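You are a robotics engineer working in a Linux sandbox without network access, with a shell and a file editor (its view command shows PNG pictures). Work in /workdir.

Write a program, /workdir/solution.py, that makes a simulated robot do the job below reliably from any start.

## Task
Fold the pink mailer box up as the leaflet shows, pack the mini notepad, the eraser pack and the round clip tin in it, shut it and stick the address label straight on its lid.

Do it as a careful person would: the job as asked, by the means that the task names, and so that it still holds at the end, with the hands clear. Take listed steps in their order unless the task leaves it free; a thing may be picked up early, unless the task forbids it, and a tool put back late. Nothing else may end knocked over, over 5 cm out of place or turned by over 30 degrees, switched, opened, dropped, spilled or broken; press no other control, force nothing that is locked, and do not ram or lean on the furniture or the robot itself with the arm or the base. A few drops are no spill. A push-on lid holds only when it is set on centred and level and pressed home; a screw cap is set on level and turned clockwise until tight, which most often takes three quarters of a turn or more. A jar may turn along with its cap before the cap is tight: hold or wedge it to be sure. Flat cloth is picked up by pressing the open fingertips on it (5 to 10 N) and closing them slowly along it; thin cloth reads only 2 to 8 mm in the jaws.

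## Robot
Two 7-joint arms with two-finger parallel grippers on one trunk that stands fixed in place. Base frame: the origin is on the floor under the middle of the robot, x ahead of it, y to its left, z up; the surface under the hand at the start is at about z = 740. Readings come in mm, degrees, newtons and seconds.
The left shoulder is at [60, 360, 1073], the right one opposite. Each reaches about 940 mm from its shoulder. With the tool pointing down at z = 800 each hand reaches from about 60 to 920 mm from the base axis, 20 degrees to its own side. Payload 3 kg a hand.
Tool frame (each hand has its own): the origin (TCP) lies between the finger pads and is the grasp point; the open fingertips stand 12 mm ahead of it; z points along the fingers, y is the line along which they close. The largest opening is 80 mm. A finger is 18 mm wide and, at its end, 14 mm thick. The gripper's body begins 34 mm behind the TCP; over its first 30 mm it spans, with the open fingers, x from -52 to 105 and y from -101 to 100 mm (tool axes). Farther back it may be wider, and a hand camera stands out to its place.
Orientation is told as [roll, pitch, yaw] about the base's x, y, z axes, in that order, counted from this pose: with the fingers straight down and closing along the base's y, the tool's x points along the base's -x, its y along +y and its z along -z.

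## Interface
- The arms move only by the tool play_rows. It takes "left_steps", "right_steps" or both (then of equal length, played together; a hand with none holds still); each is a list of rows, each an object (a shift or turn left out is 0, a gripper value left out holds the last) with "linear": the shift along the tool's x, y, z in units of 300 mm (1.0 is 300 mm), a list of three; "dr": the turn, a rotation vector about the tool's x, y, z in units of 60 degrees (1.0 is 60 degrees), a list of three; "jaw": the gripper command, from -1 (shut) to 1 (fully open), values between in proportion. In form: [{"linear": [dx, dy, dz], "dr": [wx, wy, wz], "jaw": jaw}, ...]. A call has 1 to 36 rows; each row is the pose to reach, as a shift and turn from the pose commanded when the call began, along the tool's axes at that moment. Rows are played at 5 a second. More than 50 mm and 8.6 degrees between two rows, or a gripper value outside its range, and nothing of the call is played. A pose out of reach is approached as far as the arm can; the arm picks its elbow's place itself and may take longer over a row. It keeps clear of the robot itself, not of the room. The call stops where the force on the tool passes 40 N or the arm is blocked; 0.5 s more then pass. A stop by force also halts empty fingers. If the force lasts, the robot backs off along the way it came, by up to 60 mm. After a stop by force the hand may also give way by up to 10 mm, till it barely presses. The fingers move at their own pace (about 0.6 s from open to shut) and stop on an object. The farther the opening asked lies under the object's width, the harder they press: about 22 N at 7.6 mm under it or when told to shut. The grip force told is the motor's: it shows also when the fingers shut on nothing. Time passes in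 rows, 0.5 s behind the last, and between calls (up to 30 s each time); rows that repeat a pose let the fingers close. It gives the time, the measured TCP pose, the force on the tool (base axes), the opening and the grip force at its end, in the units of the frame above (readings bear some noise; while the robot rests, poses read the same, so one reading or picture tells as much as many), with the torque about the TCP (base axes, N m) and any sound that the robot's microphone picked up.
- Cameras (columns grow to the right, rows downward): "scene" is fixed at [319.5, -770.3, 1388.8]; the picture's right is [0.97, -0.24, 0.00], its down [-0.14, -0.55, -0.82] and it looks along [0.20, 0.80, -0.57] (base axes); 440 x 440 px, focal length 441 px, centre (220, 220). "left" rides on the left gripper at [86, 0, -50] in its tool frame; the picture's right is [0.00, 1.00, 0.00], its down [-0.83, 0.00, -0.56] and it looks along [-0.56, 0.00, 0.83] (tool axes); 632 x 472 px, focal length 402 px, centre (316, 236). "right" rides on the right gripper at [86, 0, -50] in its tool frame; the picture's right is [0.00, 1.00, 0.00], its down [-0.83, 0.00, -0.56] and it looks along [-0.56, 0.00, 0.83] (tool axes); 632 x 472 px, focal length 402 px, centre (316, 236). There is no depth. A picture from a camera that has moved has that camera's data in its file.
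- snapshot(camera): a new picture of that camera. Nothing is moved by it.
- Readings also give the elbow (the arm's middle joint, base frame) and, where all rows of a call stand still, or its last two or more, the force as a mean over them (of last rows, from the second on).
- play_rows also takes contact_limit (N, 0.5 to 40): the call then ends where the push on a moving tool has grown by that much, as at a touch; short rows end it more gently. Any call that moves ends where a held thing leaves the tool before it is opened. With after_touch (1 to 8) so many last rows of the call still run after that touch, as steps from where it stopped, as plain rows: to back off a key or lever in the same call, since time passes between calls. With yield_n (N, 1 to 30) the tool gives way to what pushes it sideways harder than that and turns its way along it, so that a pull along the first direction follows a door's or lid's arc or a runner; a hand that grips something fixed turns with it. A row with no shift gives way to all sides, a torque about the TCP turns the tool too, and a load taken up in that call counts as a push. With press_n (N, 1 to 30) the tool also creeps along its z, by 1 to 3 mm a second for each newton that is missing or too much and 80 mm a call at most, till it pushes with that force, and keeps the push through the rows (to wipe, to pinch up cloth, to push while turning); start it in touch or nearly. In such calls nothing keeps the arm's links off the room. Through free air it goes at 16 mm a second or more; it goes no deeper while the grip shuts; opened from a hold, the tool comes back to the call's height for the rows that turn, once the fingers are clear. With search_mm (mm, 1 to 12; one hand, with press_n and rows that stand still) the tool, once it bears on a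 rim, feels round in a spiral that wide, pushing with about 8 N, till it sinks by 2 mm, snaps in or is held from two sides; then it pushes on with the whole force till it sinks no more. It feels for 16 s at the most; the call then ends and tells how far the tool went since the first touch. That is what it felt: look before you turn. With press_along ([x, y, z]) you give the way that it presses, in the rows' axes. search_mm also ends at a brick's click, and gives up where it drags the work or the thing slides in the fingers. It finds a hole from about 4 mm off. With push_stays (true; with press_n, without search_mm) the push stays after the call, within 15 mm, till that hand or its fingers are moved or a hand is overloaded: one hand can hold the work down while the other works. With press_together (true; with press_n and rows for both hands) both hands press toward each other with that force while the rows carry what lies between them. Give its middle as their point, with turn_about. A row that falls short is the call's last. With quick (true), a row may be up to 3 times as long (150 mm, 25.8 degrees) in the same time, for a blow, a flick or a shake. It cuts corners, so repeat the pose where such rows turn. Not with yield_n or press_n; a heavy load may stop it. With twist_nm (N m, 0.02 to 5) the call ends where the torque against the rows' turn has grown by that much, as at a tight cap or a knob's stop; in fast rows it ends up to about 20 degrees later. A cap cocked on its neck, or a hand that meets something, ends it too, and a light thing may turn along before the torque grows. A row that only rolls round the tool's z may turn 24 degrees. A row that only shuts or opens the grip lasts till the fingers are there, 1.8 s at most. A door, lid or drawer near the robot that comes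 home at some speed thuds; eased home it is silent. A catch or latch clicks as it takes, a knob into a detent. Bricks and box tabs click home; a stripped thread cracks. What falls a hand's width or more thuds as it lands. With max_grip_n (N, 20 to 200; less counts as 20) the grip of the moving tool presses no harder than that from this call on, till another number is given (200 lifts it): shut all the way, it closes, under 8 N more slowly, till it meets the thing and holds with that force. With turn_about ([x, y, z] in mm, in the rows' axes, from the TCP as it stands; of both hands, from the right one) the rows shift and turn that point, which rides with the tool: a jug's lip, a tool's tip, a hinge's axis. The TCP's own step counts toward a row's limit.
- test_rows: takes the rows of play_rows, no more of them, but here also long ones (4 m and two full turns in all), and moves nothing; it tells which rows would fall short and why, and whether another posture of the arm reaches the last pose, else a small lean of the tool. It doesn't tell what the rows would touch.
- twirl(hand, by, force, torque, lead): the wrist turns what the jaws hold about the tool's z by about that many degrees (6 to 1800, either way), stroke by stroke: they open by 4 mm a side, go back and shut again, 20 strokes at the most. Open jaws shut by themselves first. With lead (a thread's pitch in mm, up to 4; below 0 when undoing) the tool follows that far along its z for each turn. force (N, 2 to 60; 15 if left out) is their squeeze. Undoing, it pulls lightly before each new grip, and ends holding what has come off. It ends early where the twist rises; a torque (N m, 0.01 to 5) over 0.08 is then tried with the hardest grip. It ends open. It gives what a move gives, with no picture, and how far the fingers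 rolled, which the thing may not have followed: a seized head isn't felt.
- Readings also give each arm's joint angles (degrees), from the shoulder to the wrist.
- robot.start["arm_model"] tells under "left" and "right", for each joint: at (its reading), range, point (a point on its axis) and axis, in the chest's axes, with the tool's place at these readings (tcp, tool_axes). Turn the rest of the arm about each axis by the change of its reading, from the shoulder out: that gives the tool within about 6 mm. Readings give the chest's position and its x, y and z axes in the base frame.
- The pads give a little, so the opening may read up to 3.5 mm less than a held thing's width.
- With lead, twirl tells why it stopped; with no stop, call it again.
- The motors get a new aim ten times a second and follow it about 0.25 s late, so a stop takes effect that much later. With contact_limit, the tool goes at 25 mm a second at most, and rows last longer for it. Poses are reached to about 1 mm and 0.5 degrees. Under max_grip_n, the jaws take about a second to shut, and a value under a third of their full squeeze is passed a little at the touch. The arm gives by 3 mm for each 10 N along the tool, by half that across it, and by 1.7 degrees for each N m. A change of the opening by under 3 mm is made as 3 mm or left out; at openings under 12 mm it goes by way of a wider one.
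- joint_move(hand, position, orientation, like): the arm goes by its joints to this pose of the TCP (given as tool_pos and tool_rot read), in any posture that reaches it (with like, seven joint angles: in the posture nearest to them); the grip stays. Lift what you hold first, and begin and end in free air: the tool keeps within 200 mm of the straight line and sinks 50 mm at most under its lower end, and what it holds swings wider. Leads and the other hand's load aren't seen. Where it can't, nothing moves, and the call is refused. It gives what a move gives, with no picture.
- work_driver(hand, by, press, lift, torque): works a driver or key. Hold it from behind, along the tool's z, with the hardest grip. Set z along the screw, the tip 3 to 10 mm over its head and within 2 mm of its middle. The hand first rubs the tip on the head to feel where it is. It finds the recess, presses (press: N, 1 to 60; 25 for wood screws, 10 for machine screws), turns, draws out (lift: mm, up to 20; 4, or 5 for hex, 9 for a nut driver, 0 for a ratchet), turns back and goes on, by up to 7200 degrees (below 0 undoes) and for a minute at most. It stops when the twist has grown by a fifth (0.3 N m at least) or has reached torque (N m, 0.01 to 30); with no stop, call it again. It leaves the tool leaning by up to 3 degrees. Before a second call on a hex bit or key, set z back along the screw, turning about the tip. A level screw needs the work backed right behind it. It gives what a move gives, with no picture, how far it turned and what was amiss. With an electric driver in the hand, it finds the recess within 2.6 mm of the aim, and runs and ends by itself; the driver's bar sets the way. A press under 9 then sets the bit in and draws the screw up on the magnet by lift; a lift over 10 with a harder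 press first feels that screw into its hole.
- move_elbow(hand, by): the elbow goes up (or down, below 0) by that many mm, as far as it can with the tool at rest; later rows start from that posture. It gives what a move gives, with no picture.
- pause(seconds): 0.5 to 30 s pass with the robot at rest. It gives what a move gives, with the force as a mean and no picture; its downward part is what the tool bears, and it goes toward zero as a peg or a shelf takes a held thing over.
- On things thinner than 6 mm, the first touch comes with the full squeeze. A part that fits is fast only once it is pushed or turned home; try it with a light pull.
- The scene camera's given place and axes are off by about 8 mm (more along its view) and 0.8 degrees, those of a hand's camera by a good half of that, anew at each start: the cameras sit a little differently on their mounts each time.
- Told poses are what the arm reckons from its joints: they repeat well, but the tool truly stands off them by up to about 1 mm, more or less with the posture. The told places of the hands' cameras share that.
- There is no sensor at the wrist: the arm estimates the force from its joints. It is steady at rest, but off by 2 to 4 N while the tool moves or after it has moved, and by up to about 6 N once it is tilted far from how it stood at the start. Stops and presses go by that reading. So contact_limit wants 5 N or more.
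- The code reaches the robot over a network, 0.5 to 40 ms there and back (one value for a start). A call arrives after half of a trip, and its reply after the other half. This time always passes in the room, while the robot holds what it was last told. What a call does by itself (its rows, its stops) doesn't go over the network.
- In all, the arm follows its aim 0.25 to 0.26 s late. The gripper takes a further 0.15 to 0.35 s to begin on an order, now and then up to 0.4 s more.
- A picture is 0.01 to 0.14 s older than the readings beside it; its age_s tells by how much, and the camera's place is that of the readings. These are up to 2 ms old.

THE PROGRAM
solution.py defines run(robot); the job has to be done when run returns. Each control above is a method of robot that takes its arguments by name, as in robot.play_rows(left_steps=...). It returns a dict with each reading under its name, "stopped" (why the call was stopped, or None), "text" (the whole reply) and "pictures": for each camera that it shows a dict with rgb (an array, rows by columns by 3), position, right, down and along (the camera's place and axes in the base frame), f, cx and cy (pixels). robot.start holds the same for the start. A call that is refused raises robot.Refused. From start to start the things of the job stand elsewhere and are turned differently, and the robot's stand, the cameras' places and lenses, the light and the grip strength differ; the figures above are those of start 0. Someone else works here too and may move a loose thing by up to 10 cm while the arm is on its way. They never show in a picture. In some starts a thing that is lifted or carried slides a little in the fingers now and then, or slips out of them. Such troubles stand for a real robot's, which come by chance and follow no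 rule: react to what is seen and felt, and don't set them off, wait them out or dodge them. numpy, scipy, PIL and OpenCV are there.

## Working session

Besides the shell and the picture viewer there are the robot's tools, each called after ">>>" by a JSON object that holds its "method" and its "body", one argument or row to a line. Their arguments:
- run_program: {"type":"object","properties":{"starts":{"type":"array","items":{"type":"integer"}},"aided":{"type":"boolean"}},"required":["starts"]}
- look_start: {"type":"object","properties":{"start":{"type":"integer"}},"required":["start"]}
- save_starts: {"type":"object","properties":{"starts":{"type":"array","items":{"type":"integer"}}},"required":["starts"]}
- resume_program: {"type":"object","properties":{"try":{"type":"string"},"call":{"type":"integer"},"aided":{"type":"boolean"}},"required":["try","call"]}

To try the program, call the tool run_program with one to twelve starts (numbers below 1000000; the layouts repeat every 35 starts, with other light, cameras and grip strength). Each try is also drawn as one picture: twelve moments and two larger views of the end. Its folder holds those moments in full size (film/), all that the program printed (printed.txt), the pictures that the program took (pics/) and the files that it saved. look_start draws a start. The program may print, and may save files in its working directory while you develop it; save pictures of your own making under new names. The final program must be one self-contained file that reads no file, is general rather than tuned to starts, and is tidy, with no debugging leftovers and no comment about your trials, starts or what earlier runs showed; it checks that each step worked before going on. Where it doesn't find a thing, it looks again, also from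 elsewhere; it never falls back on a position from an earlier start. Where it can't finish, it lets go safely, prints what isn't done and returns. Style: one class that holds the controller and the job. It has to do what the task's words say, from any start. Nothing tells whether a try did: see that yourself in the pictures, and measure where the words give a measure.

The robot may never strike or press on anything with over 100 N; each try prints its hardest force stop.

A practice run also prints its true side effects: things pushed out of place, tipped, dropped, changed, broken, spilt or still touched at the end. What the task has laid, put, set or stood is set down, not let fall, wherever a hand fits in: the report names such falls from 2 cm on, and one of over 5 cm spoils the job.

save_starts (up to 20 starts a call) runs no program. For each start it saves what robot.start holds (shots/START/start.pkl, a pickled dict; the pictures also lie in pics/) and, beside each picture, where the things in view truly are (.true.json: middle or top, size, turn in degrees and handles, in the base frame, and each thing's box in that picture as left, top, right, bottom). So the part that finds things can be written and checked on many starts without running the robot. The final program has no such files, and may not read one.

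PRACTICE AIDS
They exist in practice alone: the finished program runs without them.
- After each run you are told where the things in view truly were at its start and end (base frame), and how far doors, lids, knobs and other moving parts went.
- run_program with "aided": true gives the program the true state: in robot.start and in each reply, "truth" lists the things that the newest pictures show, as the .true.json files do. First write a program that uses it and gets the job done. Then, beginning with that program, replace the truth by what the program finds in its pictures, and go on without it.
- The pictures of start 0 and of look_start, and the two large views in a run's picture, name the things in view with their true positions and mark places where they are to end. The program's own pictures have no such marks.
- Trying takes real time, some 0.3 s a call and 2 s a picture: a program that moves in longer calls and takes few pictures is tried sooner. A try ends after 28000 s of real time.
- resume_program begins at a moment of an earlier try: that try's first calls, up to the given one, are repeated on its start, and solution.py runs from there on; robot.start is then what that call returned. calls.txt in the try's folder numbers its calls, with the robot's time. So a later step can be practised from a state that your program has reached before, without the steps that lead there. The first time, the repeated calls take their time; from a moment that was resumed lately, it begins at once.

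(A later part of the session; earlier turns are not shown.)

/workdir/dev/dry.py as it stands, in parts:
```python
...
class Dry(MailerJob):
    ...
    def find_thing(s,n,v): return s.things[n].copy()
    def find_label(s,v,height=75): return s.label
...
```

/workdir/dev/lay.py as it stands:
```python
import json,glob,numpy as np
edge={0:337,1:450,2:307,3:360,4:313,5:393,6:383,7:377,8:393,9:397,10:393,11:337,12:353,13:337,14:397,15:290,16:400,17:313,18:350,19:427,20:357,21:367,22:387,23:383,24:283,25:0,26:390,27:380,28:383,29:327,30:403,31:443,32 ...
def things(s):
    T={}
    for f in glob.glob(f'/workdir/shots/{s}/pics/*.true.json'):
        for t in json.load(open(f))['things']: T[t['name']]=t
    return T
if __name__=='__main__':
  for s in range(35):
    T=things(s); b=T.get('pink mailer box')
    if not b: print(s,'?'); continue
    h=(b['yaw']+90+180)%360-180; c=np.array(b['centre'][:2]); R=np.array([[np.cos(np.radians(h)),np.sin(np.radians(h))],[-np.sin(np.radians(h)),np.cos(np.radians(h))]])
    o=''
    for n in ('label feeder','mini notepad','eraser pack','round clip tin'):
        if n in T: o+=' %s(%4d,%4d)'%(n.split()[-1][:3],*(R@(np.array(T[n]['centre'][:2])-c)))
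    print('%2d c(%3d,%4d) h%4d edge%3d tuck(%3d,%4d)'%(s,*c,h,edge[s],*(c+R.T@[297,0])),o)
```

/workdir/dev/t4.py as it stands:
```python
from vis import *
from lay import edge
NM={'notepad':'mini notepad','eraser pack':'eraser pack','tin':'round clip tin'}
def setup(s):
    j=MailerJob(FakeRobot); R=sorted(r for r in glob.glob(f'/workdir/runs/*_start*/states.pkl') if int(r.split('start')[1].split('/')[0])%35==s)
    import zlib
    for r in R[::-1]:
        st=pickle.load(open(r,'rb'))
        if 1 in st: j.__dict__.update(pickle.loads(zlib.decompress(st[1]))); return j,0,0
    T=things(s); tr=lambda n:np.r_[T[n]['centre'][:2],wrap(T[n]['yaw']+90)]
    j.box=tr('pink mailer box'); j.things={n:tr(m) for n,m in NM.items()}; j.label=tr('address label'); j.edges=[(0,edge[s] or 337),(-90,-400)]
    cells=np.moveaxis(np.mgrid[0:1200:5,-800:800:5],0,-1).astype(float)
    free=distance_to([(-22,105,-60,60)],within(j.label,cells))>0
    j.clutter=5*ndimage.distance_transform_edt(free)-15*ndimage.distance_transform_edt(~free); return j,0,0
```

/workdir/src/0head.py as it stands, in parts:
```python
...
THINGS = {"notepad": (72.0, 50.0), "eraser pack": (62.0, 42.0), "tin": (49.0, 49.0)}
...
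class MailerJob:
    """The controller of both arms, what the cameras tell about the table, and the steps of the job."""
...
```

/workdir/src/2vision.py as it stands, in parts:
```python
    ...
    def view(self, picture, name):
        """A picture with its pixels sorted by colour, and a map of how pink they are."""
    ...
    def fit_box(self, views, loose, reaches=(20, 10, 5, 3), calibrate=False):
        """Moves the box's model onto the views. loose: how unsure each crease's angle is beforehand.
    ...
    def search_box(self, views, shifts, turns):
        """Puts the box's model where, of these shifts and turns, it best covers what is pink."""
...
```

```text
truly, parts that move: pink mailer box right back ear turns from 90 (shut) to 0 (open) degrees: 0 at the start, -44 to 153.3 on the way, 89.5 at the end; pink mailer box right lid wing turns from 90 (shut) to 0 (open) degrees: 0 at the start, 0 to 172 on the way, 103 at the end; pink mailer box right inner wall turns from 90 (shut) to 0 (open) degrees: 0 at the start, 0 to 141.1 on the way, 89.6 at the end; pink mailer box right wall top turns from 90 (shut) to 0 (open) degrees: 0 at the start, 0 to 91.3 on the way, 89.8 at the end; pink mailer box right outer wall turns from 90 (shut) to 0 (open) degrees: -0 at the start, -0 to 90.5 on the way, 89.6 at the end; pink mailer box left lid wing turns from 90 (shut) to 0 (open) degrees: 0 at the start, -1.3 to 172 on the way, 98 at the end; pink mailer box left back ear turns from 90 (shut) to 0 (open) degrees: 0 at the start, -48.2 to 152.5 on the way, 89.5 at the end; pink mailer box back wall turns from 90 (shut) to 0 (open) degrees: -0 at the start, -0 to 153.5 on the way, 90.9 at the end
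18 survey [434 -124 11.6] [0 293 -90 -253] [570 -379 -24]
  ! touch_table 1122 row 9 (left hand): the force on the tool passed its limit at 40 N (the readings are from after the stop)
  ! set_aside 1058 row 1 (left hand): the held thing left the tool
crease the front wall: stopped in row 1 (left hand): the held thing left the tool; the commanded pose is now the measured one
  ! fold_side_wall 1327 row 5 (right hand): the held thing left the tool
  ! pack 1073 row 4 (left hand): the held thing left the tool
pack the tin: stopped in row 4 (left hand): the held thing left the tool; the commanded pose is now the measured one
  step 15 pack the tin tries 2
  ! fold_lid_flaps 1409 row 8 (right hand): the held thing left the tool
  ! pat_label 1494 row 7 (right hand): the force on the tool passed its limit at 40 N (the readings are from after the stop)
end t=1310 step 18

start 54: the program ran to its end; ended at 1113 s after 515 calls; force stops 0; side effects: none; picture: runs/097_start54/film.png
truly, at the start (base frame, mm): pink mailer box middle [578.0, -87.0, 741.0], turned -104.0 degrees; mini notepad middle [594.0, 217.0, 748.0], turned -71.0 degrees; pink mailer box inside top [582.0, -88.0, 743.0], turned -104.0 degrees; eraser pack middle [778.0, 231.0, 748.0], turned -25.0 degrees; round clip tin middle [753.0, 97.0, 748.0], turned -21.0 degrees; address label middle [723.0, -440.0, 815.0], turned -65.0 degrees; pink mailer box right inner wall middle [528.0, -283.0, 741.0], turned to 0.0 degrees (shut 90.0, open 0.0); pink mailer box right wall top middle [537.0, -247.0, 741.0], turned to 0.0 degrees (shut 90.0, open 0.0); pink mailer box right outer wall middle [547.0, -211.0, 741.0], turned to -0.0 degrees (shut 90.0, open 0.0); pink mailer box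 right back ear middle [637.0, -220.0, 741.0], turned to 0.0 degrees (shut 90.0, open 0.0); pink mailer box left inner wall middle [629.0, 110.0, 741.0], turned to 0.0 degrees (shut 90.0, open 0.0); label feeder middle [762.0, -422.0, 777.0], turned -65.0 degrees; pink mailer box left wall top middle [619.0, 74.0, 741.0], turned to 0.0 degrees (shut 90.0, open 0.0); pink mailer box left front ear middle [520.0, 47.0, 741.0], turned to -0.0 degrees (shut 90.0, open 0.0); pink mailer box right lid wing middle [726.0, -236.0, 741.0], turned to 0.0 degrees (shut 90.0, open 0.0); pink mailer box left outer wall middle [610.0, 37.0, 741.0], turned to -0.0 degrees (shut 90.0, open 0.0)
truly, at the end (base frame, mm): address label middle [547.0, -86.0, 810.0], turned -87.0 degrees; pink mailer box right wall top middle [543.0, -156.0, 811.0], turned to 88.5 degrees (shut 90.0, open 0.0); pink mailer box left wall top middle [536.0, 24.0, 811.0], turned to 85.5 degrees (shut 90.0, open 0.0); pink mailer box right lid wing middle [544.0, -142.0, 783.0], turned to 102.9 degrees (shut 90.0, open 0.0); pink mailer box right outer wall middle [543.0, -159.0, 776.0], turned to 89.6 degrees (shut 90.0, open 0.0); pink mailer box right inner wall middle [543.0, -152.0, 777.0], turned to 90.9 degrees (shut 90.0, open 0.0); pink mailer box left lid wing middle [538.0, 13.0, 783.0], turned to 97.0 degrees (shut 90.0, open 0.0); pink mailer box left outer wall middle [536.0, 28.0, 776.0], turned to 89.6 degrees (shut 90.0, open 0.0); pink mailer box left inner wall middle [536.0, 21.0, 777.0], turned to 93.9 degrees (shut 90.0, open 0.0); pink mailer box lid middle [540.0, -66.0, 808.0], turned to 91.5 degrees (shut 90.0, open 0.0); pink mailer box front wall middle [483.0, -68.0, 776.0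], turned to 89.4 degrees (shut 90.0, open 0.0); pink mailer box tuck flap middle [486.0, -68.0, 775.0], turned to 88.1 degrees (shut 90.0, open 0.0); pink mailer box back wall middle [595.0, -64.0, 776.0], turned to 90.9 degrees (shut 90.0, open 0.0); label feeder middle [761.0, -422.0, 777.0], turned -65.0 degrees
truly, parts that move: pink mailer box right inner wall turns from 90 (shut) to 0 (open) degrees: 0 at the start, 0 to 134.6 on the way, 90.9 at the end; pink mailer box right wall top turns from 90 (shut) to 0 (open) degrees: 0 at the start, 0 to 90.8 on the way, 88.5 at the end; pink mailer box right outer wall turns from 90 (shut) to 0 (open) degrees: -0 at the start, -0 to 90.4 on the way, 89.6 at the end; pink mailer box right back ear turns from 90 (shut) to 0 (open) degrees: 0 at the start, -43.9 to 154.1 on the way, 89.5 at the end; pink mailer box left inner wall turns from 90 (shut) to 0 (open) degrees: 0 at the start, -0.2 to 140.7 on the way, 93.9 at the end; pink mailer box left wall top turns from 90 (shut) to 0 (open) degrees: 0 at the start, -0.6 to 88.8 on the way, 85.5 at the end; pink mailer box left front ear turns from 90 (shut) to 0 (open) degrees: -0 at the start, -44.5 to 150.9 on the way, 89.5 at the end; pink mailer box right lid wing turns from 90 (shut) to 0 (open) degrees: 0 at the start, 0 to 172 on the way, 102.9 at the end
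18 survey [579 -87 -14.1] [0 443 -90 -301] [726 -441 25]
  ! fold_side_wall 1326 row 5 (right hand): the held thing left the tool
  ! fold_side_wall 1327 row 4 (left hand): the held thing left the tool
  ! fold_lid_flaps 1409 row 8 (right hand): the held thing left the tool
end t=1113 step 18

start 56: the program ran to its end; ended at 1173 s after 554 calls; force stops 1, the hardest at 40 N; side effects: none; picture: runs/097_start56/film.png
truly, at the start (base frame, mm): pink mailer box middle [501.0, -19.0, 741.0], turned -100.0 degrees; mini notepad middle [522.0, 286.0, 748.0], turned -48.0 degrees; pink mailer box inside top [505.0, -20.0, 743.0], turned -100.0 degrees; eraser pack middle [691.0, 195.0, 748.0], turned 33.0 degrees; round clip tin middle [640.0, 282.0, 748.0], turned 158.0 degrees; pink mailer box left inner wall middle [537.0, 181.0, 741.0], turned to 0.0 degrees (shut 90.0, open 0.0); pink mailer box left wall top middle [531.0, 144.0, 741.0], turned to 0.0 degrees (shut 90.0, open 0.0); pink mailer box left front ear middle [433.0, 111.0, 741.0], turned to -0.0 degrees (shut 90.0, open 0.0); pink mailer box left outer wall middle [524.0, 107.0, 741.0], turned to -0.0 degrees (shut 90.0, open 0.0); pink mailer box right lid wing middle [659.0, -157.0, 741.0], turned to 0.0 degrees (shut 90.0, open 0.0); pink mailer box right back ear middle [568.0, -148.0, 741.0], turned to 0.0 degrees (shut 90.0, open 0.0); pink mailer box left back ear middle [610.0, 78.0, 741.0], turned to 0.0 degrees (shut 90.0, open 0.0); pink mailer box lid middle [678.0, -51.0, 741.0], turned to -0.0 degrees (shut 90.0, open 0.0); pink mailer box back wall middle [590.0, -35.0, 741.0], turned to -0.0 degrees (shut 90.0, open 0.0); pink mailer box tuck flap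 middle [763.0, -67.0, 741.0], turned to -0.0 degrees (shut 90.0, open 0.0); pink mailer box front wall middle [412.0, -2.0, 741.0], turned to -0.0 degrees (shut 90.0, open 0.0)
truly, at the end (base frame, mm): address label middle [519.0, -76.0, 810.0], turned -100.0 degrees; pink mailer box left wall top middle [539.0, 33.0, 811.0], turned to 86.2 degrees (shut 90.0, open 0.0); pink mailer box right wall top middle [507.0, -144.0, 811.0], turned to 87.2 degrees (shut 90.0, open 0.0); pink mailer box left lid wing middle [539.0, 21.0, 783.0], turned to 98.5 degrees (shut 90.0, open 0.0); pink mailer box left outer wall middle [540.0, 36.0, 776.0], turned to 89.6 degrees (shut 90.0, open 0.0); pink mailer box right outer wall middle [506.0, -147.0, 776.0], turned to 89.6 degrees (shut 90.0, open 0.0); pink mailer box right lid wing middle [511.0, -131.0, 783.0], turned to 103.1 degrees (shut 90.0, open 0.0); pink mailer box left inner wall middle [539.0, 29.0, 777.0], turned to 93.2 degrees (shut 90.0, open 0.0); pink mailer box right inner wall middle [507.0, -140.0, 777.0], turned to 92.2 degrees (shut 90.0, open 0.0); pink mailer box lid middle [523.0, -56.0, 808.0], turned to 91.5 degrees (shut 90.0, open 0.0); label feeder middle [528.0, -376.0, 777.0], turned -104.0 degrees; pink mailer box front wall middle [467.0, -45.0, 776.0], turned to 89.4 degrees (shut 90.0, open 0.0); pink mailer box tuck flap middle [470.0, -46.0, 775.0], turned to 88.1 degrees (shut 90.0, open 0.0); pink mailer box back wall middle [578.0, -66.0, 776.0], turned to 90.9 degrees (shut 90.0, open 0.0); purple drawer frame middle [495.0, -590.0, 763.0], turned -90.0 degrees
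truly, parts that move: pink mailer box left inner wall turns from 90 (shut) to 0 (open) degrees: 0 at the start, -0.2 to 140.6 on the way, 93.2 at the end; pink mailer box left wall top turns from 90 (shut) to 0 (open) degrees: 0 at the start, -0.5 to 88.9 on the way, 86.2 at the end; pink mailer box left front ear turns from 90 (shut) to 0 (open) degrees: -0 at the start, -45 to 147.9 on the way, 89.5 at the end; pink mailer box left outer wall turns from 90 (shut) to 0 (open) degrees: -0 at the start, -0.4 to 90.5 on the way, 89.6 at the end; pink mailer box right lid wing turns from 90 (shut) to 0 (open) degrees: 0 at the start, 0 to 172 on the way, 103.1 at the end; pink mailer box right back ear turns from 90 (shut) to 0 (open) degrees: 0 at the start, -45.3 to 156.3 on the way, 89.5 at the end; pink mailer box left back ear turns from 90 (shut) to 0 (open) degrees: 0 at the start, -48.4 to 152 on the way, 90 at the end; pink mailer box lid turns from 90 (shut) to 0 (open) degrees: -0 at the start, -2.7 to 91.5 on the way, 91.5 at the end
18 survey [501 -17.5 -10.3] [0 392 -90 -352] [487 -364 -13.5]
  ! fold_ear 1255 row 20 (left hand): the force on the tool passed its limit at 40 N (the readings are from after the stop)
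fold the right front ear: stopped in row 20 (left hand): the force on the tool passed its limit at 40 N (the readings are from after the stop); the commanded pose is now the measured one
  step 6 fold the right front ear tries 2
  ! pack 1073 row 8 (left hand): the held thing left the tool
pack the notepad: stopped in row 8 (left hand): the held thing left the tool; the commanded pose is now the measured one
  step 13 pack the notepad tries 2
  ! pack 1073 row 2 (left hand): the held thing left the tool
pack the tin: stopped in row 2 (left hand): the held thing left the tool; the commanded pose is now the measured one
  step 15 pack the tin tries 2
  ! fold_lid_flaps 1411 row 8 (right hand): the held thing left the tool
end t=1172 step 18

start 57: the program ran to its end; ended at 1095 s after 508 calls; force stops 0; side effects: none; picture: runs/097_start57/film.png
truly, at the start (base frame, mm): pink mailer box middle [576.0, 83.0, 741.0], turned -90.0 degrees; mini notepad middle [476.0, 384.0, 748.0], turned 124.0 degrees; pink mailer box inside top [580.0, 83.0, 743.0], turned -90.0 degrees; eraser pack middle [599.0, 382.0, 748.0], turned 130.0 degrees; round clip tin middle [684.0, 275.0, 748.0], turned -15.0 degrees; address label middle [457.0, -329.0, 815.0], turned -93.0 degrees; pink mailer box right inner wall middle [576.0, -120.0, 741.0], turned to 0.0 degrees (shut 90.0, open 0.0); pink mailer box right wall top middle [576.0, -83.0, 741.0], turned to 0.0 degrees (shut 90.0, open 0.0); pink mailer box right back ear middle [665.0, -32.0, 741.0], turned to 0.0 degrees (shut 90.0, open 0.0); pink mailer box right outer wall middle [576.0, -45.0, 741.0], turned to -0.0 degrees (shut 90.0, open 0.0); pink mailer box left inner wall middle [576.0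, 286.0, 741.0], turned to 0.0 degrees (shut 90.0, open 0.0); pink mailer box right lid wing middle [756.0, -25.0, 741.0], turned to 0.0 degrees (shut 90.0, open 0.0); pink mailer box left wall top middle [576.0, 249.0, 741.0], turned to 0.0 degrees (shut 90.0, open 0.0); pink mailer box left front ear middle [487.0, 198.0, 741.0], turned to -0.0 degrees (shut 90.0, open 0.0); label feeder middle [499.0, -331.0, 777.0], turned -93.0 degrees; pink mailer box left outer wall middle [576.0, 211.0, 741.0], turned to -0.0 degrees (shut 90.0, open 0.0)
truly, at the end (base frame, mm): address label middle [538.0, -2.0, 810.0], turned -90.0 degrees; pink mailer box right wall top middle [535.0, -73.0, 811.0], turned to 87.4 degrees (shut 90.0, open 0.0); pink mailer box left wall top middle [540.0, 108.0, 811.0], turned to 86.2 degrees (shut 90.0, open 0.0); pink mailer box right outer wall middle [535.0, -76.0, 776.0], turned to 89.6 degrees (shut 90.0, open 0.0); pink mailer box right lid wing middle [537.0, -59.0, 783.0], turned to 103.0 degrees (shut 90.0, open 0.0); pink mailer box left lid wing middle [541.0, 96.0, 783.0], turned to 98.7 degrees (shut 90.0, open 0.0); pink mailer box left outer wall middle [540.0, 111.0, 776.0], turned to 89.6 degrees (shut 90.0, open 0.0); pink mailer box right inner wall middle [535.0, -69.0, 777.0], turned to 92.0 degrees (shut 90.0, open 0.0); pink mailer box left inner wall middle [540.0, 104.0, 777.0], turned to 93.2 degrees (shut 90.0, open 0.0); pink mailer box lid middle [538.0, 18.0, 808.0], turned to 91.5 degrees (shut 90.0, open 0.0); label feeder middle [499.0, -331.0, 777.0], turned -93.0 degrees; pink mailer box front wall middle [481.0, 19.0, 776.0], turned to 89.4 degrees (shut 90.0, open 0.0); pink mailer box tuck flap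 middle [484.0, 19.0, 775.0], turned to 88.1 degrees (shut 90.0, open 0.0); pink mailer box back wall middle [594.0, 16.0, 776.0], turned to 90.9 degrees (shut 90.0, open 0.0); purple drawer frame middle [495.0, -490.0, 763.0], turned -90.0 degrees; yellow drawer frame middle [620.0, -490.0, 763.0], turned -90.0 degrees
truly, parts that move: pink mailer box right inner wall turns from 90 (shut) to 0 (open) degrees: 0 at the start, 0 to 140.4 on the way, 92 at the end; pink mailer box right wall top turns from 90 (shut) to 0 (open) degrees: 0 at the start, 0 to 89.2 on the way, 87.4 at the end; pink mailer box right back ear turns from 90 (shut) to 0 (open) degrees: 0 at the start, -44.1 to 152.7 on the way, 89.5 at the end; pink mailer box right outer wall turns from 90 (shut) to 0 (open) degrees: -0 at the start, -0 to 90.4 on the way, 89.6 at the end; pink mailer box left inner wall turns from 90 (shut) to 0 (open) degrees: 0 at the start, -0.2 to 139.6 on the way, 93.2 at the end; pink mailer box right lid wing turns from 90 (shut) to 0 (open) degrees: 0 at the start, 0 to 172 on the way, 103 at the end; pink mailer box left wall top turns from 90 (shut) to 0 (open) degrees: 0 at the start, -0.5 to 89 on the way, 86.2 at the end; pink mailer box left front ear turns from 90 (shut) to 0 (open) degrees: -0 at the start, -45.4 to 153.2 on the way, 89.5 at the end
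18 survey [575 83 0] [0 392 -90 -451] [458 -329 -2.8]
  ! fold_lid_flaps 1411 row 6 (right hand): the held thing left the tool
end t=1092 step 18

start 58: the program ran to its end; ended at 110 s after 50 calls; force stops 0; side effects: none; picture: runs/097_start58/film.png
truly, at the start (base frame, mm): pink mailer box middle [529.0, 17.0, 741.0], turned -96.0 degrees; mini notepad middle [818.0, 337.0, 748.0], turned 138.0 degrees; pink mailer box inside top [533.0, 17.0, 743.0], turned -96.0 degrees; eraser pack middle [674.0, 204.0, 748.0], turned -122.0 degrees; round clip tin middle [522.0, 308.0, 748.0], turned -121.0 degrees; address label middle [496.0, -333.0, 815.0], turned -59.0 degrees; pink mailer box left inner wall middle [550.0, 219.0, 741.0], turned to 0.0 degrees (shut 90.0, open 0.0); pink mailer box right back ear middle [606.0, -106.0, 741.0], turned to 0.0 degrees (shut 90.0, open 0.0); pink mailer box right outer wall middle [516.0, -110.0, 741.0], turned to -0.0 degrees (shut 90.0, open 0.0); pink mailer box left front ear middle [452.0, 141.0, 741.0], turned to -0.0 degrees (shut 90.0, open 0.0); pink mailer box right wall top middle [512.0, -148.0, 741.0], turned to 0.0 degrees (shut 90.0, open 0.0); pink mailer box left wall top middle [546.0, 182.0, 741.0], turned to 0.0 degrees (shut 90.0, open 0.0); pink mailer box right inner wall middle [508.0, -185.0, 741.0], turned to 0.0 degrees (shut 90.0, open 0.0); pink mailer box left outer wall middle [542.0, 145.0, 741.0], turned to -0.0 degrees (shut 90.0, open 0.0); label feeder middle [533.0, -311.0, 777.0], turned -59.0 degrees; pink mailer box right lid wing middle [697.0, -108.0, 741.0], turned to 0.0 degrees (shut 90.0, open 0.0)
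truly, at the end (base frame, mm): pink mailer box middle [529.0, 17.0, 741.0], turned -96.0 degrees; mini notepad middle [818.0, 337.0, 748.0], turned 138.0 degrees; pink mailer box inside top [533.0, 17.0, 743.0], turned -96.0 degrees; eraser pack middle [674.0, 204.0, 748.0], turned -122.0 degrees; round clip tin middle [522.0, 308.0, 748.0], turned -121.0 degrees; address label middle [496.0, -333.0, 815.0], turned -59.0 degrees; label feeder middle [533.0, -311.0, 777.0], turned -59.0 degrees; purple drawer frame middle [495.0, -490.0, 763.0], turned -90.0 degrees; yellow drawer frame middle [620.0, -490.0, 763.0], turned -90.0 degrees; pink mailer box right inner wall middle [508.0, -185.0, 741.0], turned to 0.0 degrees (shut 90.0, open 0.0); pink mailer box left inner wall middle [550.0, 219.0, 741.0], turned to 0.0 degrees (shut 90.0, open 0.0); pink mailer box right wall top middle [512.0, -148.0, 741.0], turned to 0.0 degrees (shut 90.0, open 0.0); pink mailer box left wall top middle [546.0, 182.0, 741.0], turned to 0.0 degrees (shut 90.0, open 0.0); pink mailer box right outer wall middle [516.0, -110.0, 741.0], turned to -0.0 degrees (shut 90.0, open 0.0); pink mailer box right back ear middle [606.0, -106.0, 741.0], turned to 0.0 degrees (shut 90.0, open 0.0); pink mailer box left outer wall middle [542.0, 145.0, 741.0], turned to -0.0 degrees (shut 90.0, open 0.0)
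truly, parts that move: pink mailer box left inner wall turns from 90 (shut) to 0 (open) degrees: 0 at the start, 0 to 0 on the way, 0 at the end; pink mailer box right back ear turns from 90 (shut) to 0 (open) degrees: 0 at the start, 0 to 0 on the way, 0 at the end; pink mailer box right outer wall turns from 90 (shut) to 0 (open) degrees: -0 at the start, -0 to -0 on the way, -0 at the end; pink mailer box left front ear turns from 90 (shut) to 0 (open) degrees: -0 at the start, -0 to -0 on the way, -0 at the end; pink mailer box right wall top turns from 90 (shut) to 0 (open) degrees: 0 at the start, 0 to 0 on the way, 0 at the end; pink mailer box left wall top turns from 90 (shut) to 0 (open) degrees: 0 at the start, 0 to 0 on the way, 0 at the end; pink mailer box right inner wall turns from 90 (shut) to 0 (open) degrees: 0 at the start, 0 to 0 on the way, 0 at the end; pink mailer box left outer wall turns from 90 (shut) to 0 (open) degrees: -0 at the start, -0 to -0 on the way, -0 at the end
Not done: not everything for the job is to be seen
end t=110 step 0

start 61: the program ran to its end; ended at 1150 s after 525 calls; force stops 0; side effects: none; picture: runs/097_start61/film.png
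truly, at the start (base frame, mm): pink mailer box middle [542.0, -19.0, 741.0], turned -93.0 degrees; mini notepad middle [457.0, 250.0, 748.0], turned -68.0 degrees; pink mailer box inside top [546.0, -19.0, 743.0], turned -93.0 degrees; eraser pack middle [552.0, 320.0, 748.0], turned 55.0 degrees; round clip tin middle [728.0, 329.0, 748.0], turned 83.0 degrees; address label middle [541.0, -384.0, 815.0], turned -104.0 degrees; pink mailer box right back ear middle [625.0, -139.0, 741.0], turned to 0.0 degrees (shut 90.0, open 0.0); pink mailer box right lid wing middle [716.0, -137.0, 741.0], turned to 0.0 degrees (shut 90.0, open 0.0); pink mailer box right outer wall middle [535.0, -147.0, 741.0], turned to -0.0 degrees (shut 90.0, open 0.0); pink mailer box right wall top middle [532.0, -185.0, 741.0], turned to 0.0 degrees (shut 90.0, open 0.0); pink mailer box right inner wall middle [530.0, -222.0, 741.0], turned to 0.0 degrees (shut 90.0, open 0.0); pink mailer box back wall middle [633.0, -25.0, 741.0], turned to -0.0 degrees (shut 90.0, open 0.0); pink mailer box lid middle [722.0, -30.0, 741.0], turned to -0.0 degrees (shut 90.0, open 0.0); pink mailer box right front ear middle [446.0, -129.0, 741.0], turned to -0.0 degrees (shut 90.0, open 0.0); label feeder middle [583.0, -395.0, 777.0], turned -104.0 degrees; pink mailer box tuck flap middle [808.0, -35.0, 741.0], turned to -0.0 degrees (shut 90.0, open 0.0)
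truly, at the end (base frame, mm): address label middle [548.0, -94.0, 810.0], turned -91.0 degrees; pink mailer box right wall top middle [547.0, -165.0, 811.0], turned to 88.2 degrees (shut 90.0, open 0.0); pink mailer box left wall top middle [550.0, 16.0, 811.0], turned to 86.7 degrees (shut 90.0, open 0.0); pink mailer box right lid wing middle [549.0, -151.0, 783.0], turned to 103.0 degrees (shut 90.0, open 0.0); pink mailer box right outer wall middle [547.0, -168.0, 776.0], turned to 89.6 degrees (shut 90.0, open 0.0); pink mailer box right inner wall middle [547.0, -161.0, 777.0], turned to 91.2 degrees (shut 90.0, open 0.0); pink mailer box left outer wall middle [550.0, 19.0, 776.0], turned to 89.6 degrees (shut 90.0, open 0.0); pink mailer box left lid wing middle [552.0, 4.0, 783.0], turned to 98.2 degrees (shut 90.0, open 0.0); pink mailer box left inner wall middle [550.0, 12.0, 777.0], turned to 92.7 degrees (shut 90.0, open 0.0); pink mailer box lid middle [549.0, -75.0, 808.0], turned to 91.5 degrees (shut 90.0, open 0.0); label feeder middle [582.0, -394.0, 777.0], turned -104.0 degrees; pink mailer box front wall middle [492.0, -74.0, 776.0], turned to 89.4 degrees (shut 90.0, open 0.0); pink mailer box tuck flap middle [495.0, -74.0, 775.0], turned to 88.1 degrees (shut 90.0, open 0.0); pink mailer box back wall middle [604.0, -75.0, 776.0], turned to 90.9 degrees (shut 90.0, open 0.0); purple drawer frame middle [495.0, -540.0, 763.0], turned -90.0 degrees; yellow drawer frame middle [620.0, -540.0, 763.0], turned -90.0 degrees
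truly, parts that move: pink mailer box right back ear turns from 90 (shut) to 0 (open) degrees: 0 at the start, -42.8 to 153.5 on the way, 89.5 at the end; pink mailer box right lid wing turns from 90 (shut) to 0 (open) degrees: 0 at the start, 0 to 172 on the way, 103 at the end; pink mailer box right outer wall turns from 90 (shut) to 0 (open) degrees: -0 at the start, -0 to 90.4 on the way, 89.6 at the end; pink mailer box right wall top turns from 90 (shut) to 0 (open) degrees: 0 at the start, -0.1 to 89.6 on the way, 88.2 at the end; pink mailer box right inner wall turns from 90 (shut) to 0 (open) degrees: 0 at the start, -0.1 to 140.7 on the way, 91.2 at the end; pink mailer box back wall turns from 90 (shut) to 0 (open) degrees: -0 at the start, -0.2 to 152.9 on the way, 90.9 at the end; pink mailer box lid turns from 90 (shut) to 0 (open) degrees: -0 at the start, -0.7 to 91.5 on the way, 91.5 at the end; pink mailer box right front ear turns from 90 (shut) to 0 (open) degrees: -0 at the start, -40.7 to 154.7 on the way, 90 at the end
18 survey [543 -19.3 -3.4] [0 392 -90 -403] [542 -385 -14.5]
  step 6 fold the right front ear tries 2
  ! fold_side_wall 1327 row 4 (right hand): the held thing left the tool
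  ! latch 1347 row 4 (right hand): the held thing left the tool
  ! latch 1347 row 3 (right hand): the held thing left the tool
  ! let_go 356 row 3 (right hand): the held thing left the tool
end t=1150 step 18

start 62: the program ran to its end; ended at 1163 s after 547 calls; force stops 0; side effects: none; picture: runs/097_start62/film.png
truly, at the start (base frame, mm): pink mailer box middle [551.0, -53.0, 741.0], turned -91.0 degrees; mini notepad middle [511.0, 276.0, 748.0], turned -166.0 degrees; pink mailer box inside top [555.0, -53.0, 743.0], turned -91.0 degrees; eraser pack middle [652.0, 264.0, 748.0], turned -6.0 degrees; round clip tin middle [430.0, 264.0, 748.0], turned 22.0 degrees; address label middle [471.0, -381.0, 815.0], turned -109.0 degrees; pink mailer box right back ear middle [639.0, -169.0, 741.0], turned to 0.0 degrees (shut 90.0, open 0.0); pink mailer box right wall top middle [549.0, -219.0, 741.0], turned to 0.0 degrees (shut 90.0, open 0.0); pink mailer box right outer wall middle [550.0, -181.0, 741.0], turned to -0.0 degrees (shut 90.0, open 0.0); pink mailer box right inner wall middle [549.0, -256.0, 741.0], turned to 0.0 degrees (shut 90.0, open 0.0); pink mailer box right lid wing middle [730.0, -162.0, 741.0], turned to 0.0 degrees (shut 90.0, open 0.0); pink mailer box back wall middle [642.0, -54.0, 741.0], turned to -0.0 degrees (shut 90.0, open 0.0); label feeder middle [511.0, -395.0, 777.0], turned -109.0 degrees; pink mailer box right front ear middle [460.0, -167.0, 741.0], turned to -0.0 degrees (shut 90.0, open 0.0); pink mailer box lid middle [731.0, -55.0, 741.0], turned to -0.0 degrees (shut 90.0, open 0.0); pink mailer box front wall middle [460.0, -52.0, 741.0], turned to 0.0 degrees (shut 90.0, open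 0.0)
truly, at the end (base frame, mm): address label middle [593.0, -27.0, 810.0], turned -94.0 degrees; pink mailer box left wall top middle [595.0, 82.0, 811.0], turned to 86.8 degrees (shut 90.0, open 0.0); pink mailer box right wall top middle [582.0, -98.0, 811.0], turned to 87.9 degrees (shut 90.0, open 0.0); pink mailer box left lid wing middle [596.0, 70.0, 783.0], turned to 98.6 degrees (shut 90.0, open 0.0); pink mailer box left outer wall middle [595.0, 86.0, 776.0], turned to 89.6 degrees (shut 90.0, open 0.0); pink mailer box right outer wall middle [582.0, -101.0, 776.0], turned to 89.6 degrees (shut 90.0, open 0.0); pink mailer box left inner wall middle [594.0, 79.0, 777.0], turned to 92.6 degrees (shut 90.0, open 0.0); pink mailer box right lid wing middle [585.0, -84.0, 783.0], turned to 103.1 degrees (shut 90.0, open 0.0); pink mailer box right inner wall middle [582.0, -94.0, 777.0], turned to 91.5 degrees (shut 90.0, open 0.0); pink mailer box lid middle [589.0, -8.0, 808.0], turned to 91.5 degrees (shut 90.0, open 0.0); pink mailer box front wall middle [532.0, -4.0, 776.0], turned to 89.4 degrees (shut 90.0, open 0.0); pink mailer box tuck flap middle [535.0, -4.0, 775.0], turned to 88.1 degrees (shut 90.0, open 0.0); pink mailer box back wall middle [644.0, -11.0, 776.0], turned to 90.9 degrees (shut 90.0, open 0.0); label feeder middle [511.0, -395.0, 777.0], turned -109.0 degrees
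truly, parts that move: pink mailer box right back ear turns from 90 (shut) to 0 (open) degrees: 0 at the start, -43.2 to 153.8 on the way, 89.5 at the end; pink mailer box right wall top turns from 90 (shut) to 0 (open) degrees: 0 at the start, 0 to 89.4 on the way, 87.9 at the end; pink mailer box right outer wall turns from 90 (shut) to 0 (open) degrees: -0 at the start, -0.1 to 90.4 on the way, 89.6 at the end; pink mailer box right inner wall turns from 90 (shut) to 0 (open) degrees: 0 at the start, 0 to 140.8 on the way, 91.5 at the end; pink mailer box right lid wing turns from 90 (shut) to 0 (open) degrees: 0 at the start, 0 to 172 on the way, 103.1 at the end; pink mailer box back wall turns from 90 (shut) to 0 (open) degrees: -0 at the start, -0 to 153.1 on the way, 90.9 at the end; pink mailer box right front ear turns from 90 (shut) to 0 (open) degrees: -0 at the start, -41.9 to 157 on the way, 89.5 at the end; pink mailer box lid turns from 90 (shut) to 0 (open) degrees: -0 at the start, -0 to 91.5 on the way, 91.5 at the end
18 survey [551 -53 -0.5] [0 392 -90 -352] [471 -382 -19.3]
  ! latch 1347 row 7 (right hand): the held thing left the tool
  ! latch 1347 row 7 (right hand): the held thing left the tool
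  ! latch 1347 row 5 (left hand): the held thing left the tool
  ! press_ridge_home 1362 row 3 (left hand): the held thing left the tool
  ! press_ridge_home 1363 row 5 (left hand): the held thing left the tool
  ! fold_lid_flaps 1410 row 7 (right hand): the held thing left the tool
end t=1163 step 18

start 63: the program ran to its end; ended at 1125 s after 514 calls; force stops 0; side effects: none; picture: runs/097_start63/film.png
truly, at the start (base frame, mm): pink mailer box middle [523.0, 52.0, 741.0], turned -78.0 degrees; mini notepad middle [476.0, 353.0, 748.0], turned 33.0 degrees; pink mailer box inside top [527.0, 52.0, 743.0], turned -78.0 degrees; eraser pack middle [672.0, 349.0, 748.0], turned -129.0 degrees; round clip tin middle [798.0, 330.0, 748.0], turned 28.0 degrees; address label middle [506.0, -353.0, 815.0], turned -69.0 degrees; pink mailer box left inner wall middle [482.0, 250.0, 741.0], turned to 0.0 degrees (shut 90.0, open 0.0); pink mailer box right front ear middle [458.0, -79.0, 741.0], turned to -0.0 degrees (shut 90.0, open 0.0); pink mailer box right outer wall middle [549.0, -74.0, 741.0], turned to -0.0 degrees (shut 90.0, open 0.0); pink mailer box left wall top middle [489.0, 214.0, 741.0], turned to 0.0 degrees (shut 90.0, open 0.0); pink mailer box front wall middle [434.0, 33.0, 741.0], turned to 0.0 degrees (shut 90.0, open 0.0); pink mailer box right wall top middle [556.0, -111.0, 741.0], turned to 0.0 degrees (shut 90.0, open 0.0); pink mailer box right inner wall middle [564.0, -147.0, 741.0], turned to 0.0 degrees (shut 90.0, open 0.0); pink mailer box left outer wall middle [497.0, 177.0, 741.0], turned to -0.0 degrees (shut 90.0, open 0.0); pink mailer box right back ear middle [634.0, -43.0, 741.0], turned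 to 0.0 degrees (shut 90.0, open 0.0); pink mailer box back wall middle [612.0, 70.0, 741.0], turned to -0.0 degrees (shut 90.0, open 0.0)
truly, at the end (base frame, mm): address label middle [567.0, 23.0, 810.0], turned -90.0 degrees; pink mailer box left wall top middle [560.0, 129.0, 811.0], turned to 87.4 degrees (shut 90.0, open 0.0); pink mailer box right wall top middle [559.0, -52.0, 810.0], turned to 93.0 degrees (shut 90.0, open 0.0); pink mailer box left lid wing middle [562.0, 117.0, 783.0], turned to 98.0 degrees (shut 90.0, open 0.0); pink mailer box left outer wall middle [560.0, 132.0, 776.0], turned to 89.6 degrees (shut 90.0, open 0.0); pink mailer box right outer wall middle [559.0, -55.0, 776.0], turned to 89.6 degrees (shut 90.0, open 0.0); pink mailer box right lid wing middle [561.0, -38.0, 783.0], turned to 103.1 degrees (shut 90.0, open 0.0); pink mailer box left inner wall middle [560.0, 125.0, 777.0], turned to 91.9 degrees (shut 90.0, open 0.0); pink mailer box right inner wall middle [559.0, -48.0, 776.0], turned to 86.4 degrees (shut 90.0, open 0.0); pink mailer box lid middle [560.0, 39.0, 808.0], turned to 91.5 degrees (shut 90.0, open 0.0); label feeder middle [546.0, -338.0, 777.0], turned -69.0 degrees; pink mailer box front wall middle [503.0, 39.0, 776.0], turned to 89.4 degrees (shut 90.0, open 0.0); pink mailer box tuck flap middle [506.0, 39.0, 775.0], turned to 88.1 degrees (shut 90.0, open 0.0); pink mailer box back wall middle [615.0, 38.0, 776.0], turned to 90.9 degrees (shut 90.0, open 0.0); yellow drawer frame middle [620.0, -490.0, 763.0], turned -90.0 degrees
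truly, parts that move: pink mailer box left inner wall turns from 90 (shut) to 0 (open) degrees: 0 at the start, -0.2 to 140.1 on the way, 91.9 at the end; pink mailer box right front ear turns from 90 (shut) to 0 (open) degrees: -0 at the start, -41.4 to 153.9 on the way, 89.5 at the end; pink mailer box right outer wall turns from 90 (shut) to 0 (open) degrees: -0 at the start, -0 to 90.5 on the way, 89.6 at the end; pink mailer box left wall top turns from 90 (shut) to 0 (open) degrees: 0 at the start, -0.5 to 90.4 on the way, 87.4 at the end; pink mailer box front wall turns from 90 (shut) to 0 (open) degrees: 0 at the start, 0 to 152.7 on the way, 89.4 at the end; pink mailer box right wall top turns from 90 (shut) to 0 (open) degrees: 0 at the start, 0 to 94.2 on the way, 93 at the end; pink mailer box right inner wall turns from 90 (shut) to 0 (open) degrees: 0 at the start, 0 to 140.7 on the way, 86.4 at the end; pink mailer box left outer wall turns from 90 (shut) to 0 (open) degrees: -0 at the start, -0.1 to 90.5 on the way, 89.6 at the end
18 survey [523 53 11.8] [0 392 -90 -451] [508 -353 21]
  ! fold_lid_flaps 1410 row 7 (right hand): the held thing left the tool
end t=1125 step 18
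```

```bash
cd /workdir && sed -n 1,47p src/5work.py; sed -n '/def view/,/def camera/p;/def patches/,/def find_thing/p' src/2vision.py; ls runs/097_start58/pics | grep png | tr '\n' ' '; sed -n '/def setup/,/return/p' dev/t4.py | cut -c1-250
```

```text
    # ------------------------------------------------------------------ looking and checking

    def survey(self):
        """Finds the blank, the three things, the label and the free part of the table."""
        views = []
        for shift in (0, -90, 90):
            for pose in SURVEY:
                self.move({side: [np.add(pose, np.eye(len(pose))[1] * shift * side)] for side in HAND},
                          frame=BASE, step=45, swing=8, hold=1)
                views += [self.snap(side) for side in HAND]
            self.box = np.array([560.0, -30.0, 0.0])
            self.search_box(views, np.arange(-260, 261, 20), np.arange(0, 360, 10))
            self.search_box(views, np.arange(-18, 19, 6), np.arange(-9, 10, 3))
            found = self.fit_box(views, {}, calibrate=True) > 0.7
            self.things = {name: self.find_thing(name, views) for name in THINGS}
            self.label = self.find_label(views)
            if found and all(pose is not None for pose in [self.label, *self.things.values()]):
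                self.map_table(views)
                return
        raise Unfinished("not everything for the job is to be seen")

    def fit(self, views, moved=None):
        """Brings the box's model up to date, and returns the share of its outline that the views bear out.

        moved: for creases that have been worked on, the most that they can be bent."""
        moved = moved or {}
        loose = {name: 4 for name, angle in self.folds.items() if angle or self.folds.get(PANELS[name][0]) or name in moved}
        start, results = (self.box, dict(self.folds)), []
        for reach in (0, 40, 140):
            self.box = start[0]
            self.folds.update(start[1])
            if reach:
                self.search_box(views, np.linspace(-reach, reach, 15), np.linspace(-reach, reach, 15) * 0.35)
                self.search_box(views, np.arange(-12, 13, 4), np.arange(-6, 7, 2))
            for step in (6.0, 3.0):
                for name, most in moved.items():
                    angles = np.arange(most, -30 if "ear" in name else -6, -step)
                    self.scan_crease(views, name, angles[abs(angles - self.folds[name]) < (200 if step > 3 else 40)])
                share = self.fit_box(views, loose)
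            results.append((share, self.box, dict(self.folds)))
            if share > (0.7 if reach else 0.85):
                break
        share, self.box, folds = max(results, key=lambda result: result[0])
        self.folds.update(folds)
        return share

    def view(self, picture, name):
        """A picture with its pixels sorted by colour, and a map of how pink they are."""
        rgb = cv2.GaussianBlur(np.asarray(picture["rgb"], np.float32), (0, 0), 0.8) + 3
        chroma = cv2.blur(rgb, (3, 3))
        chroma = np.log(chroma[..., ::2] / chroma[..., 1:2])
        if name not in self.wood:
            wood = np.array([0.2, -0.4])
            for radius in (0.2, 0.12, 0.08):
                wood = np.median(chroma[np.linalg.norm(chroma - wood, axis=2) < radius], 0)
            self.wood[name] = wood
        chroma -= self.wood[name]
        colour = np.argmin([np.linalg.norm(chroma - colour, axis=2) for colour in COLOURS.values()], 0)
        marks = np.array([{"card": 1.0, "wood": -1.0}.get(name, -0.3) for name in COLOURS])[colour]
        red, blue = np.exp(-self.wood[name] - COLOURS["grey"])
        pink = (rgb[..., 0] * red + 0.55 * rgb[..., 2] * blue - 1.55 * rgb[..., 1]) / 0.37
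        return {"name": name, "position": np.array(picture["position"], float), "f": picture["f"],
                "axes": np.array([picture[axis] for axis in ("right", "down", "along")], float),
                "centre": np.array([picture["cx"], picture["cy"]]) - 0.5, "light": rgb[..., 1],
                "colour": colour, "pink": pink, "marks": marks}

    def snap(self, side):
        name = HAND[side]
        return self.view(self.robot.snapshot(camera=name)["pictures"][name], name)

    @staticmethod
    def pixels_of(view, colour):
        return view["colour"] == list(COLOURS).index(colour)

    def camera(self, view):
    def patches(self, view, mask, height, area):
        """Outlines, on a level plane, of the whole patches of a mask that have about this area."""
        mask = cv2.medianBlur(mask.astype(np.uint8), 3)
        mask = ndimage.binary_fill_holes(cv2.morphologyEx(mask, cv2.MORPH_CLOSE, np.ones((5, 5), np.uint8)))
        size = 1 + 2 * min(int(6 * view["f"] / (view["position"][2] - TABLE - height)), 15)
        disc = cv2.getStructuringElement(cv2.MORPH_ELLIPSE, (size, size))
        mask = cv2.morphologyEx(mask.astype(np.uint8), cv2.MORPH_OPEN, disc)
        for contour in cv2.findContours(mask, cv2.RETR_EXTERNAL, cv2.CHAIN_APPROX_SIMPLE)[0]:
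            pixels = cv2.convexHull(contour)[:, 0]
            if len(pixels) > 3 and pixels.min() > 0 and (pixels.max(0) < np.array(mask.shape[::-1]) - 1).all():
                outline = self.on_plane(view, pixels, height).astype(np.float32)
                if 0.75 < cv2.contourArea(outline) / area < 1.7:
                    yield outline

    def find_thing(self, name, views):
000_left.png 000_right.png 000_scene.png 002_left.png 003_right.png 006_left.png 007_right.png 009_left.png 010_right.png 013_left.png 014_right.png 016_left.png 017_right.png 021_left.png 022_right.png 024_left.png 025_right.png 028_left.png 029_right.png 031_left.png 032_right.png 035_left.png 036_right.png 039_left.png 040_right.png 042_left.png 043_right.png 046_left.png 047_right.png 049_left.png 050_right.png 053_left.png 054_right.png 055_scene.png def setup(s):
    j=MailerJob(FakeRobot); R=sorted(r for r in glob.glob(f'/workdir/runs/*_start*/states.pkl') if int(r.split('start')[1].split('/')[0])%35==s)
    import zlib
    for r in R[::-1]:
        st=pickle.load(open(r,'rb'))
        if 1 in st: j.__dict__.update(pickle.loads(zlib.decompress(st[1]))); return j,0,0
```

```bash
cd /workdir && cat > dev/sv.py <<'E'
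"""sv.py RUN: redo the survey's finding on a run's pictures"""
from vis import *
import sys,json,glob
from PIL import Image
def load(j,run,upto=99999):
    V=[]
    for f in sorted(glob.glob(f'runs/{run}/pics/*_[lr]*.png')):
        n=int(f.split('/')[-1].split('_')[0])
        if 0<n<=upto:
            d=json.load(open(f[:-4]+'.json')); d['rgb']=np.array(Image.open(f).convert('RGB')); v=j.view(d,f.split('_')[-1][:-4]); v['n']=n; v['rgb']=d['rgb']; V.append(v)
    return V
if __name__=='__main__':
    j=MailerJob(FakeRobot); V=load(j,sys.argv[1],18)
    j.box = np.array([560.0, -30.0, 0.0]); j.search_box(V, np.arange(-260, 261, 20), np.arange(0, 360, 10)); j.search_box(V, np.arange(-18, 19, 6), np.arange(-9, 10, 3))
    print(j.fit_box(V, {}, calibrate=True), j.box, {n:j.find_thing(n,V) for n in THINGS}, j.find_label(V), j.wood)
    Image.fromarray(np.concatenate([np.concatenate([v['rgb'][::2,::2] for v in V if v['name']==h][:4],1) for h in('left','right')])).save('/tmp/a.png')
E
head -c 500 runs/097_start58/pics/002_left.json; echo; python dev/sv.py 097_start58
```

```text
{"position": [412.8, 249.9, 1180.4], "right": [0.0037, 1.0, -0.0024], "down": [0.9775, -0.003, 0.2108], "along": [0.2108, -0.0031, -0.9775], "f": 401.9, "cx": 316.0, "cy": 236.0, "age_s": 0.043}
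0.03248898678414097 [693.5  91.5 148.7] {'notepad': None, 'eraser pack': array([675.4, 203.8, 147.6]), 'tin': array([522.7, 309.4, -66.9])} [ 494.1 -331.6   30.4] {'left': array([ 0.1, -0.5], dtype=float32), 'right': array([ 0.2, -0.3], dtype=float32)}
```

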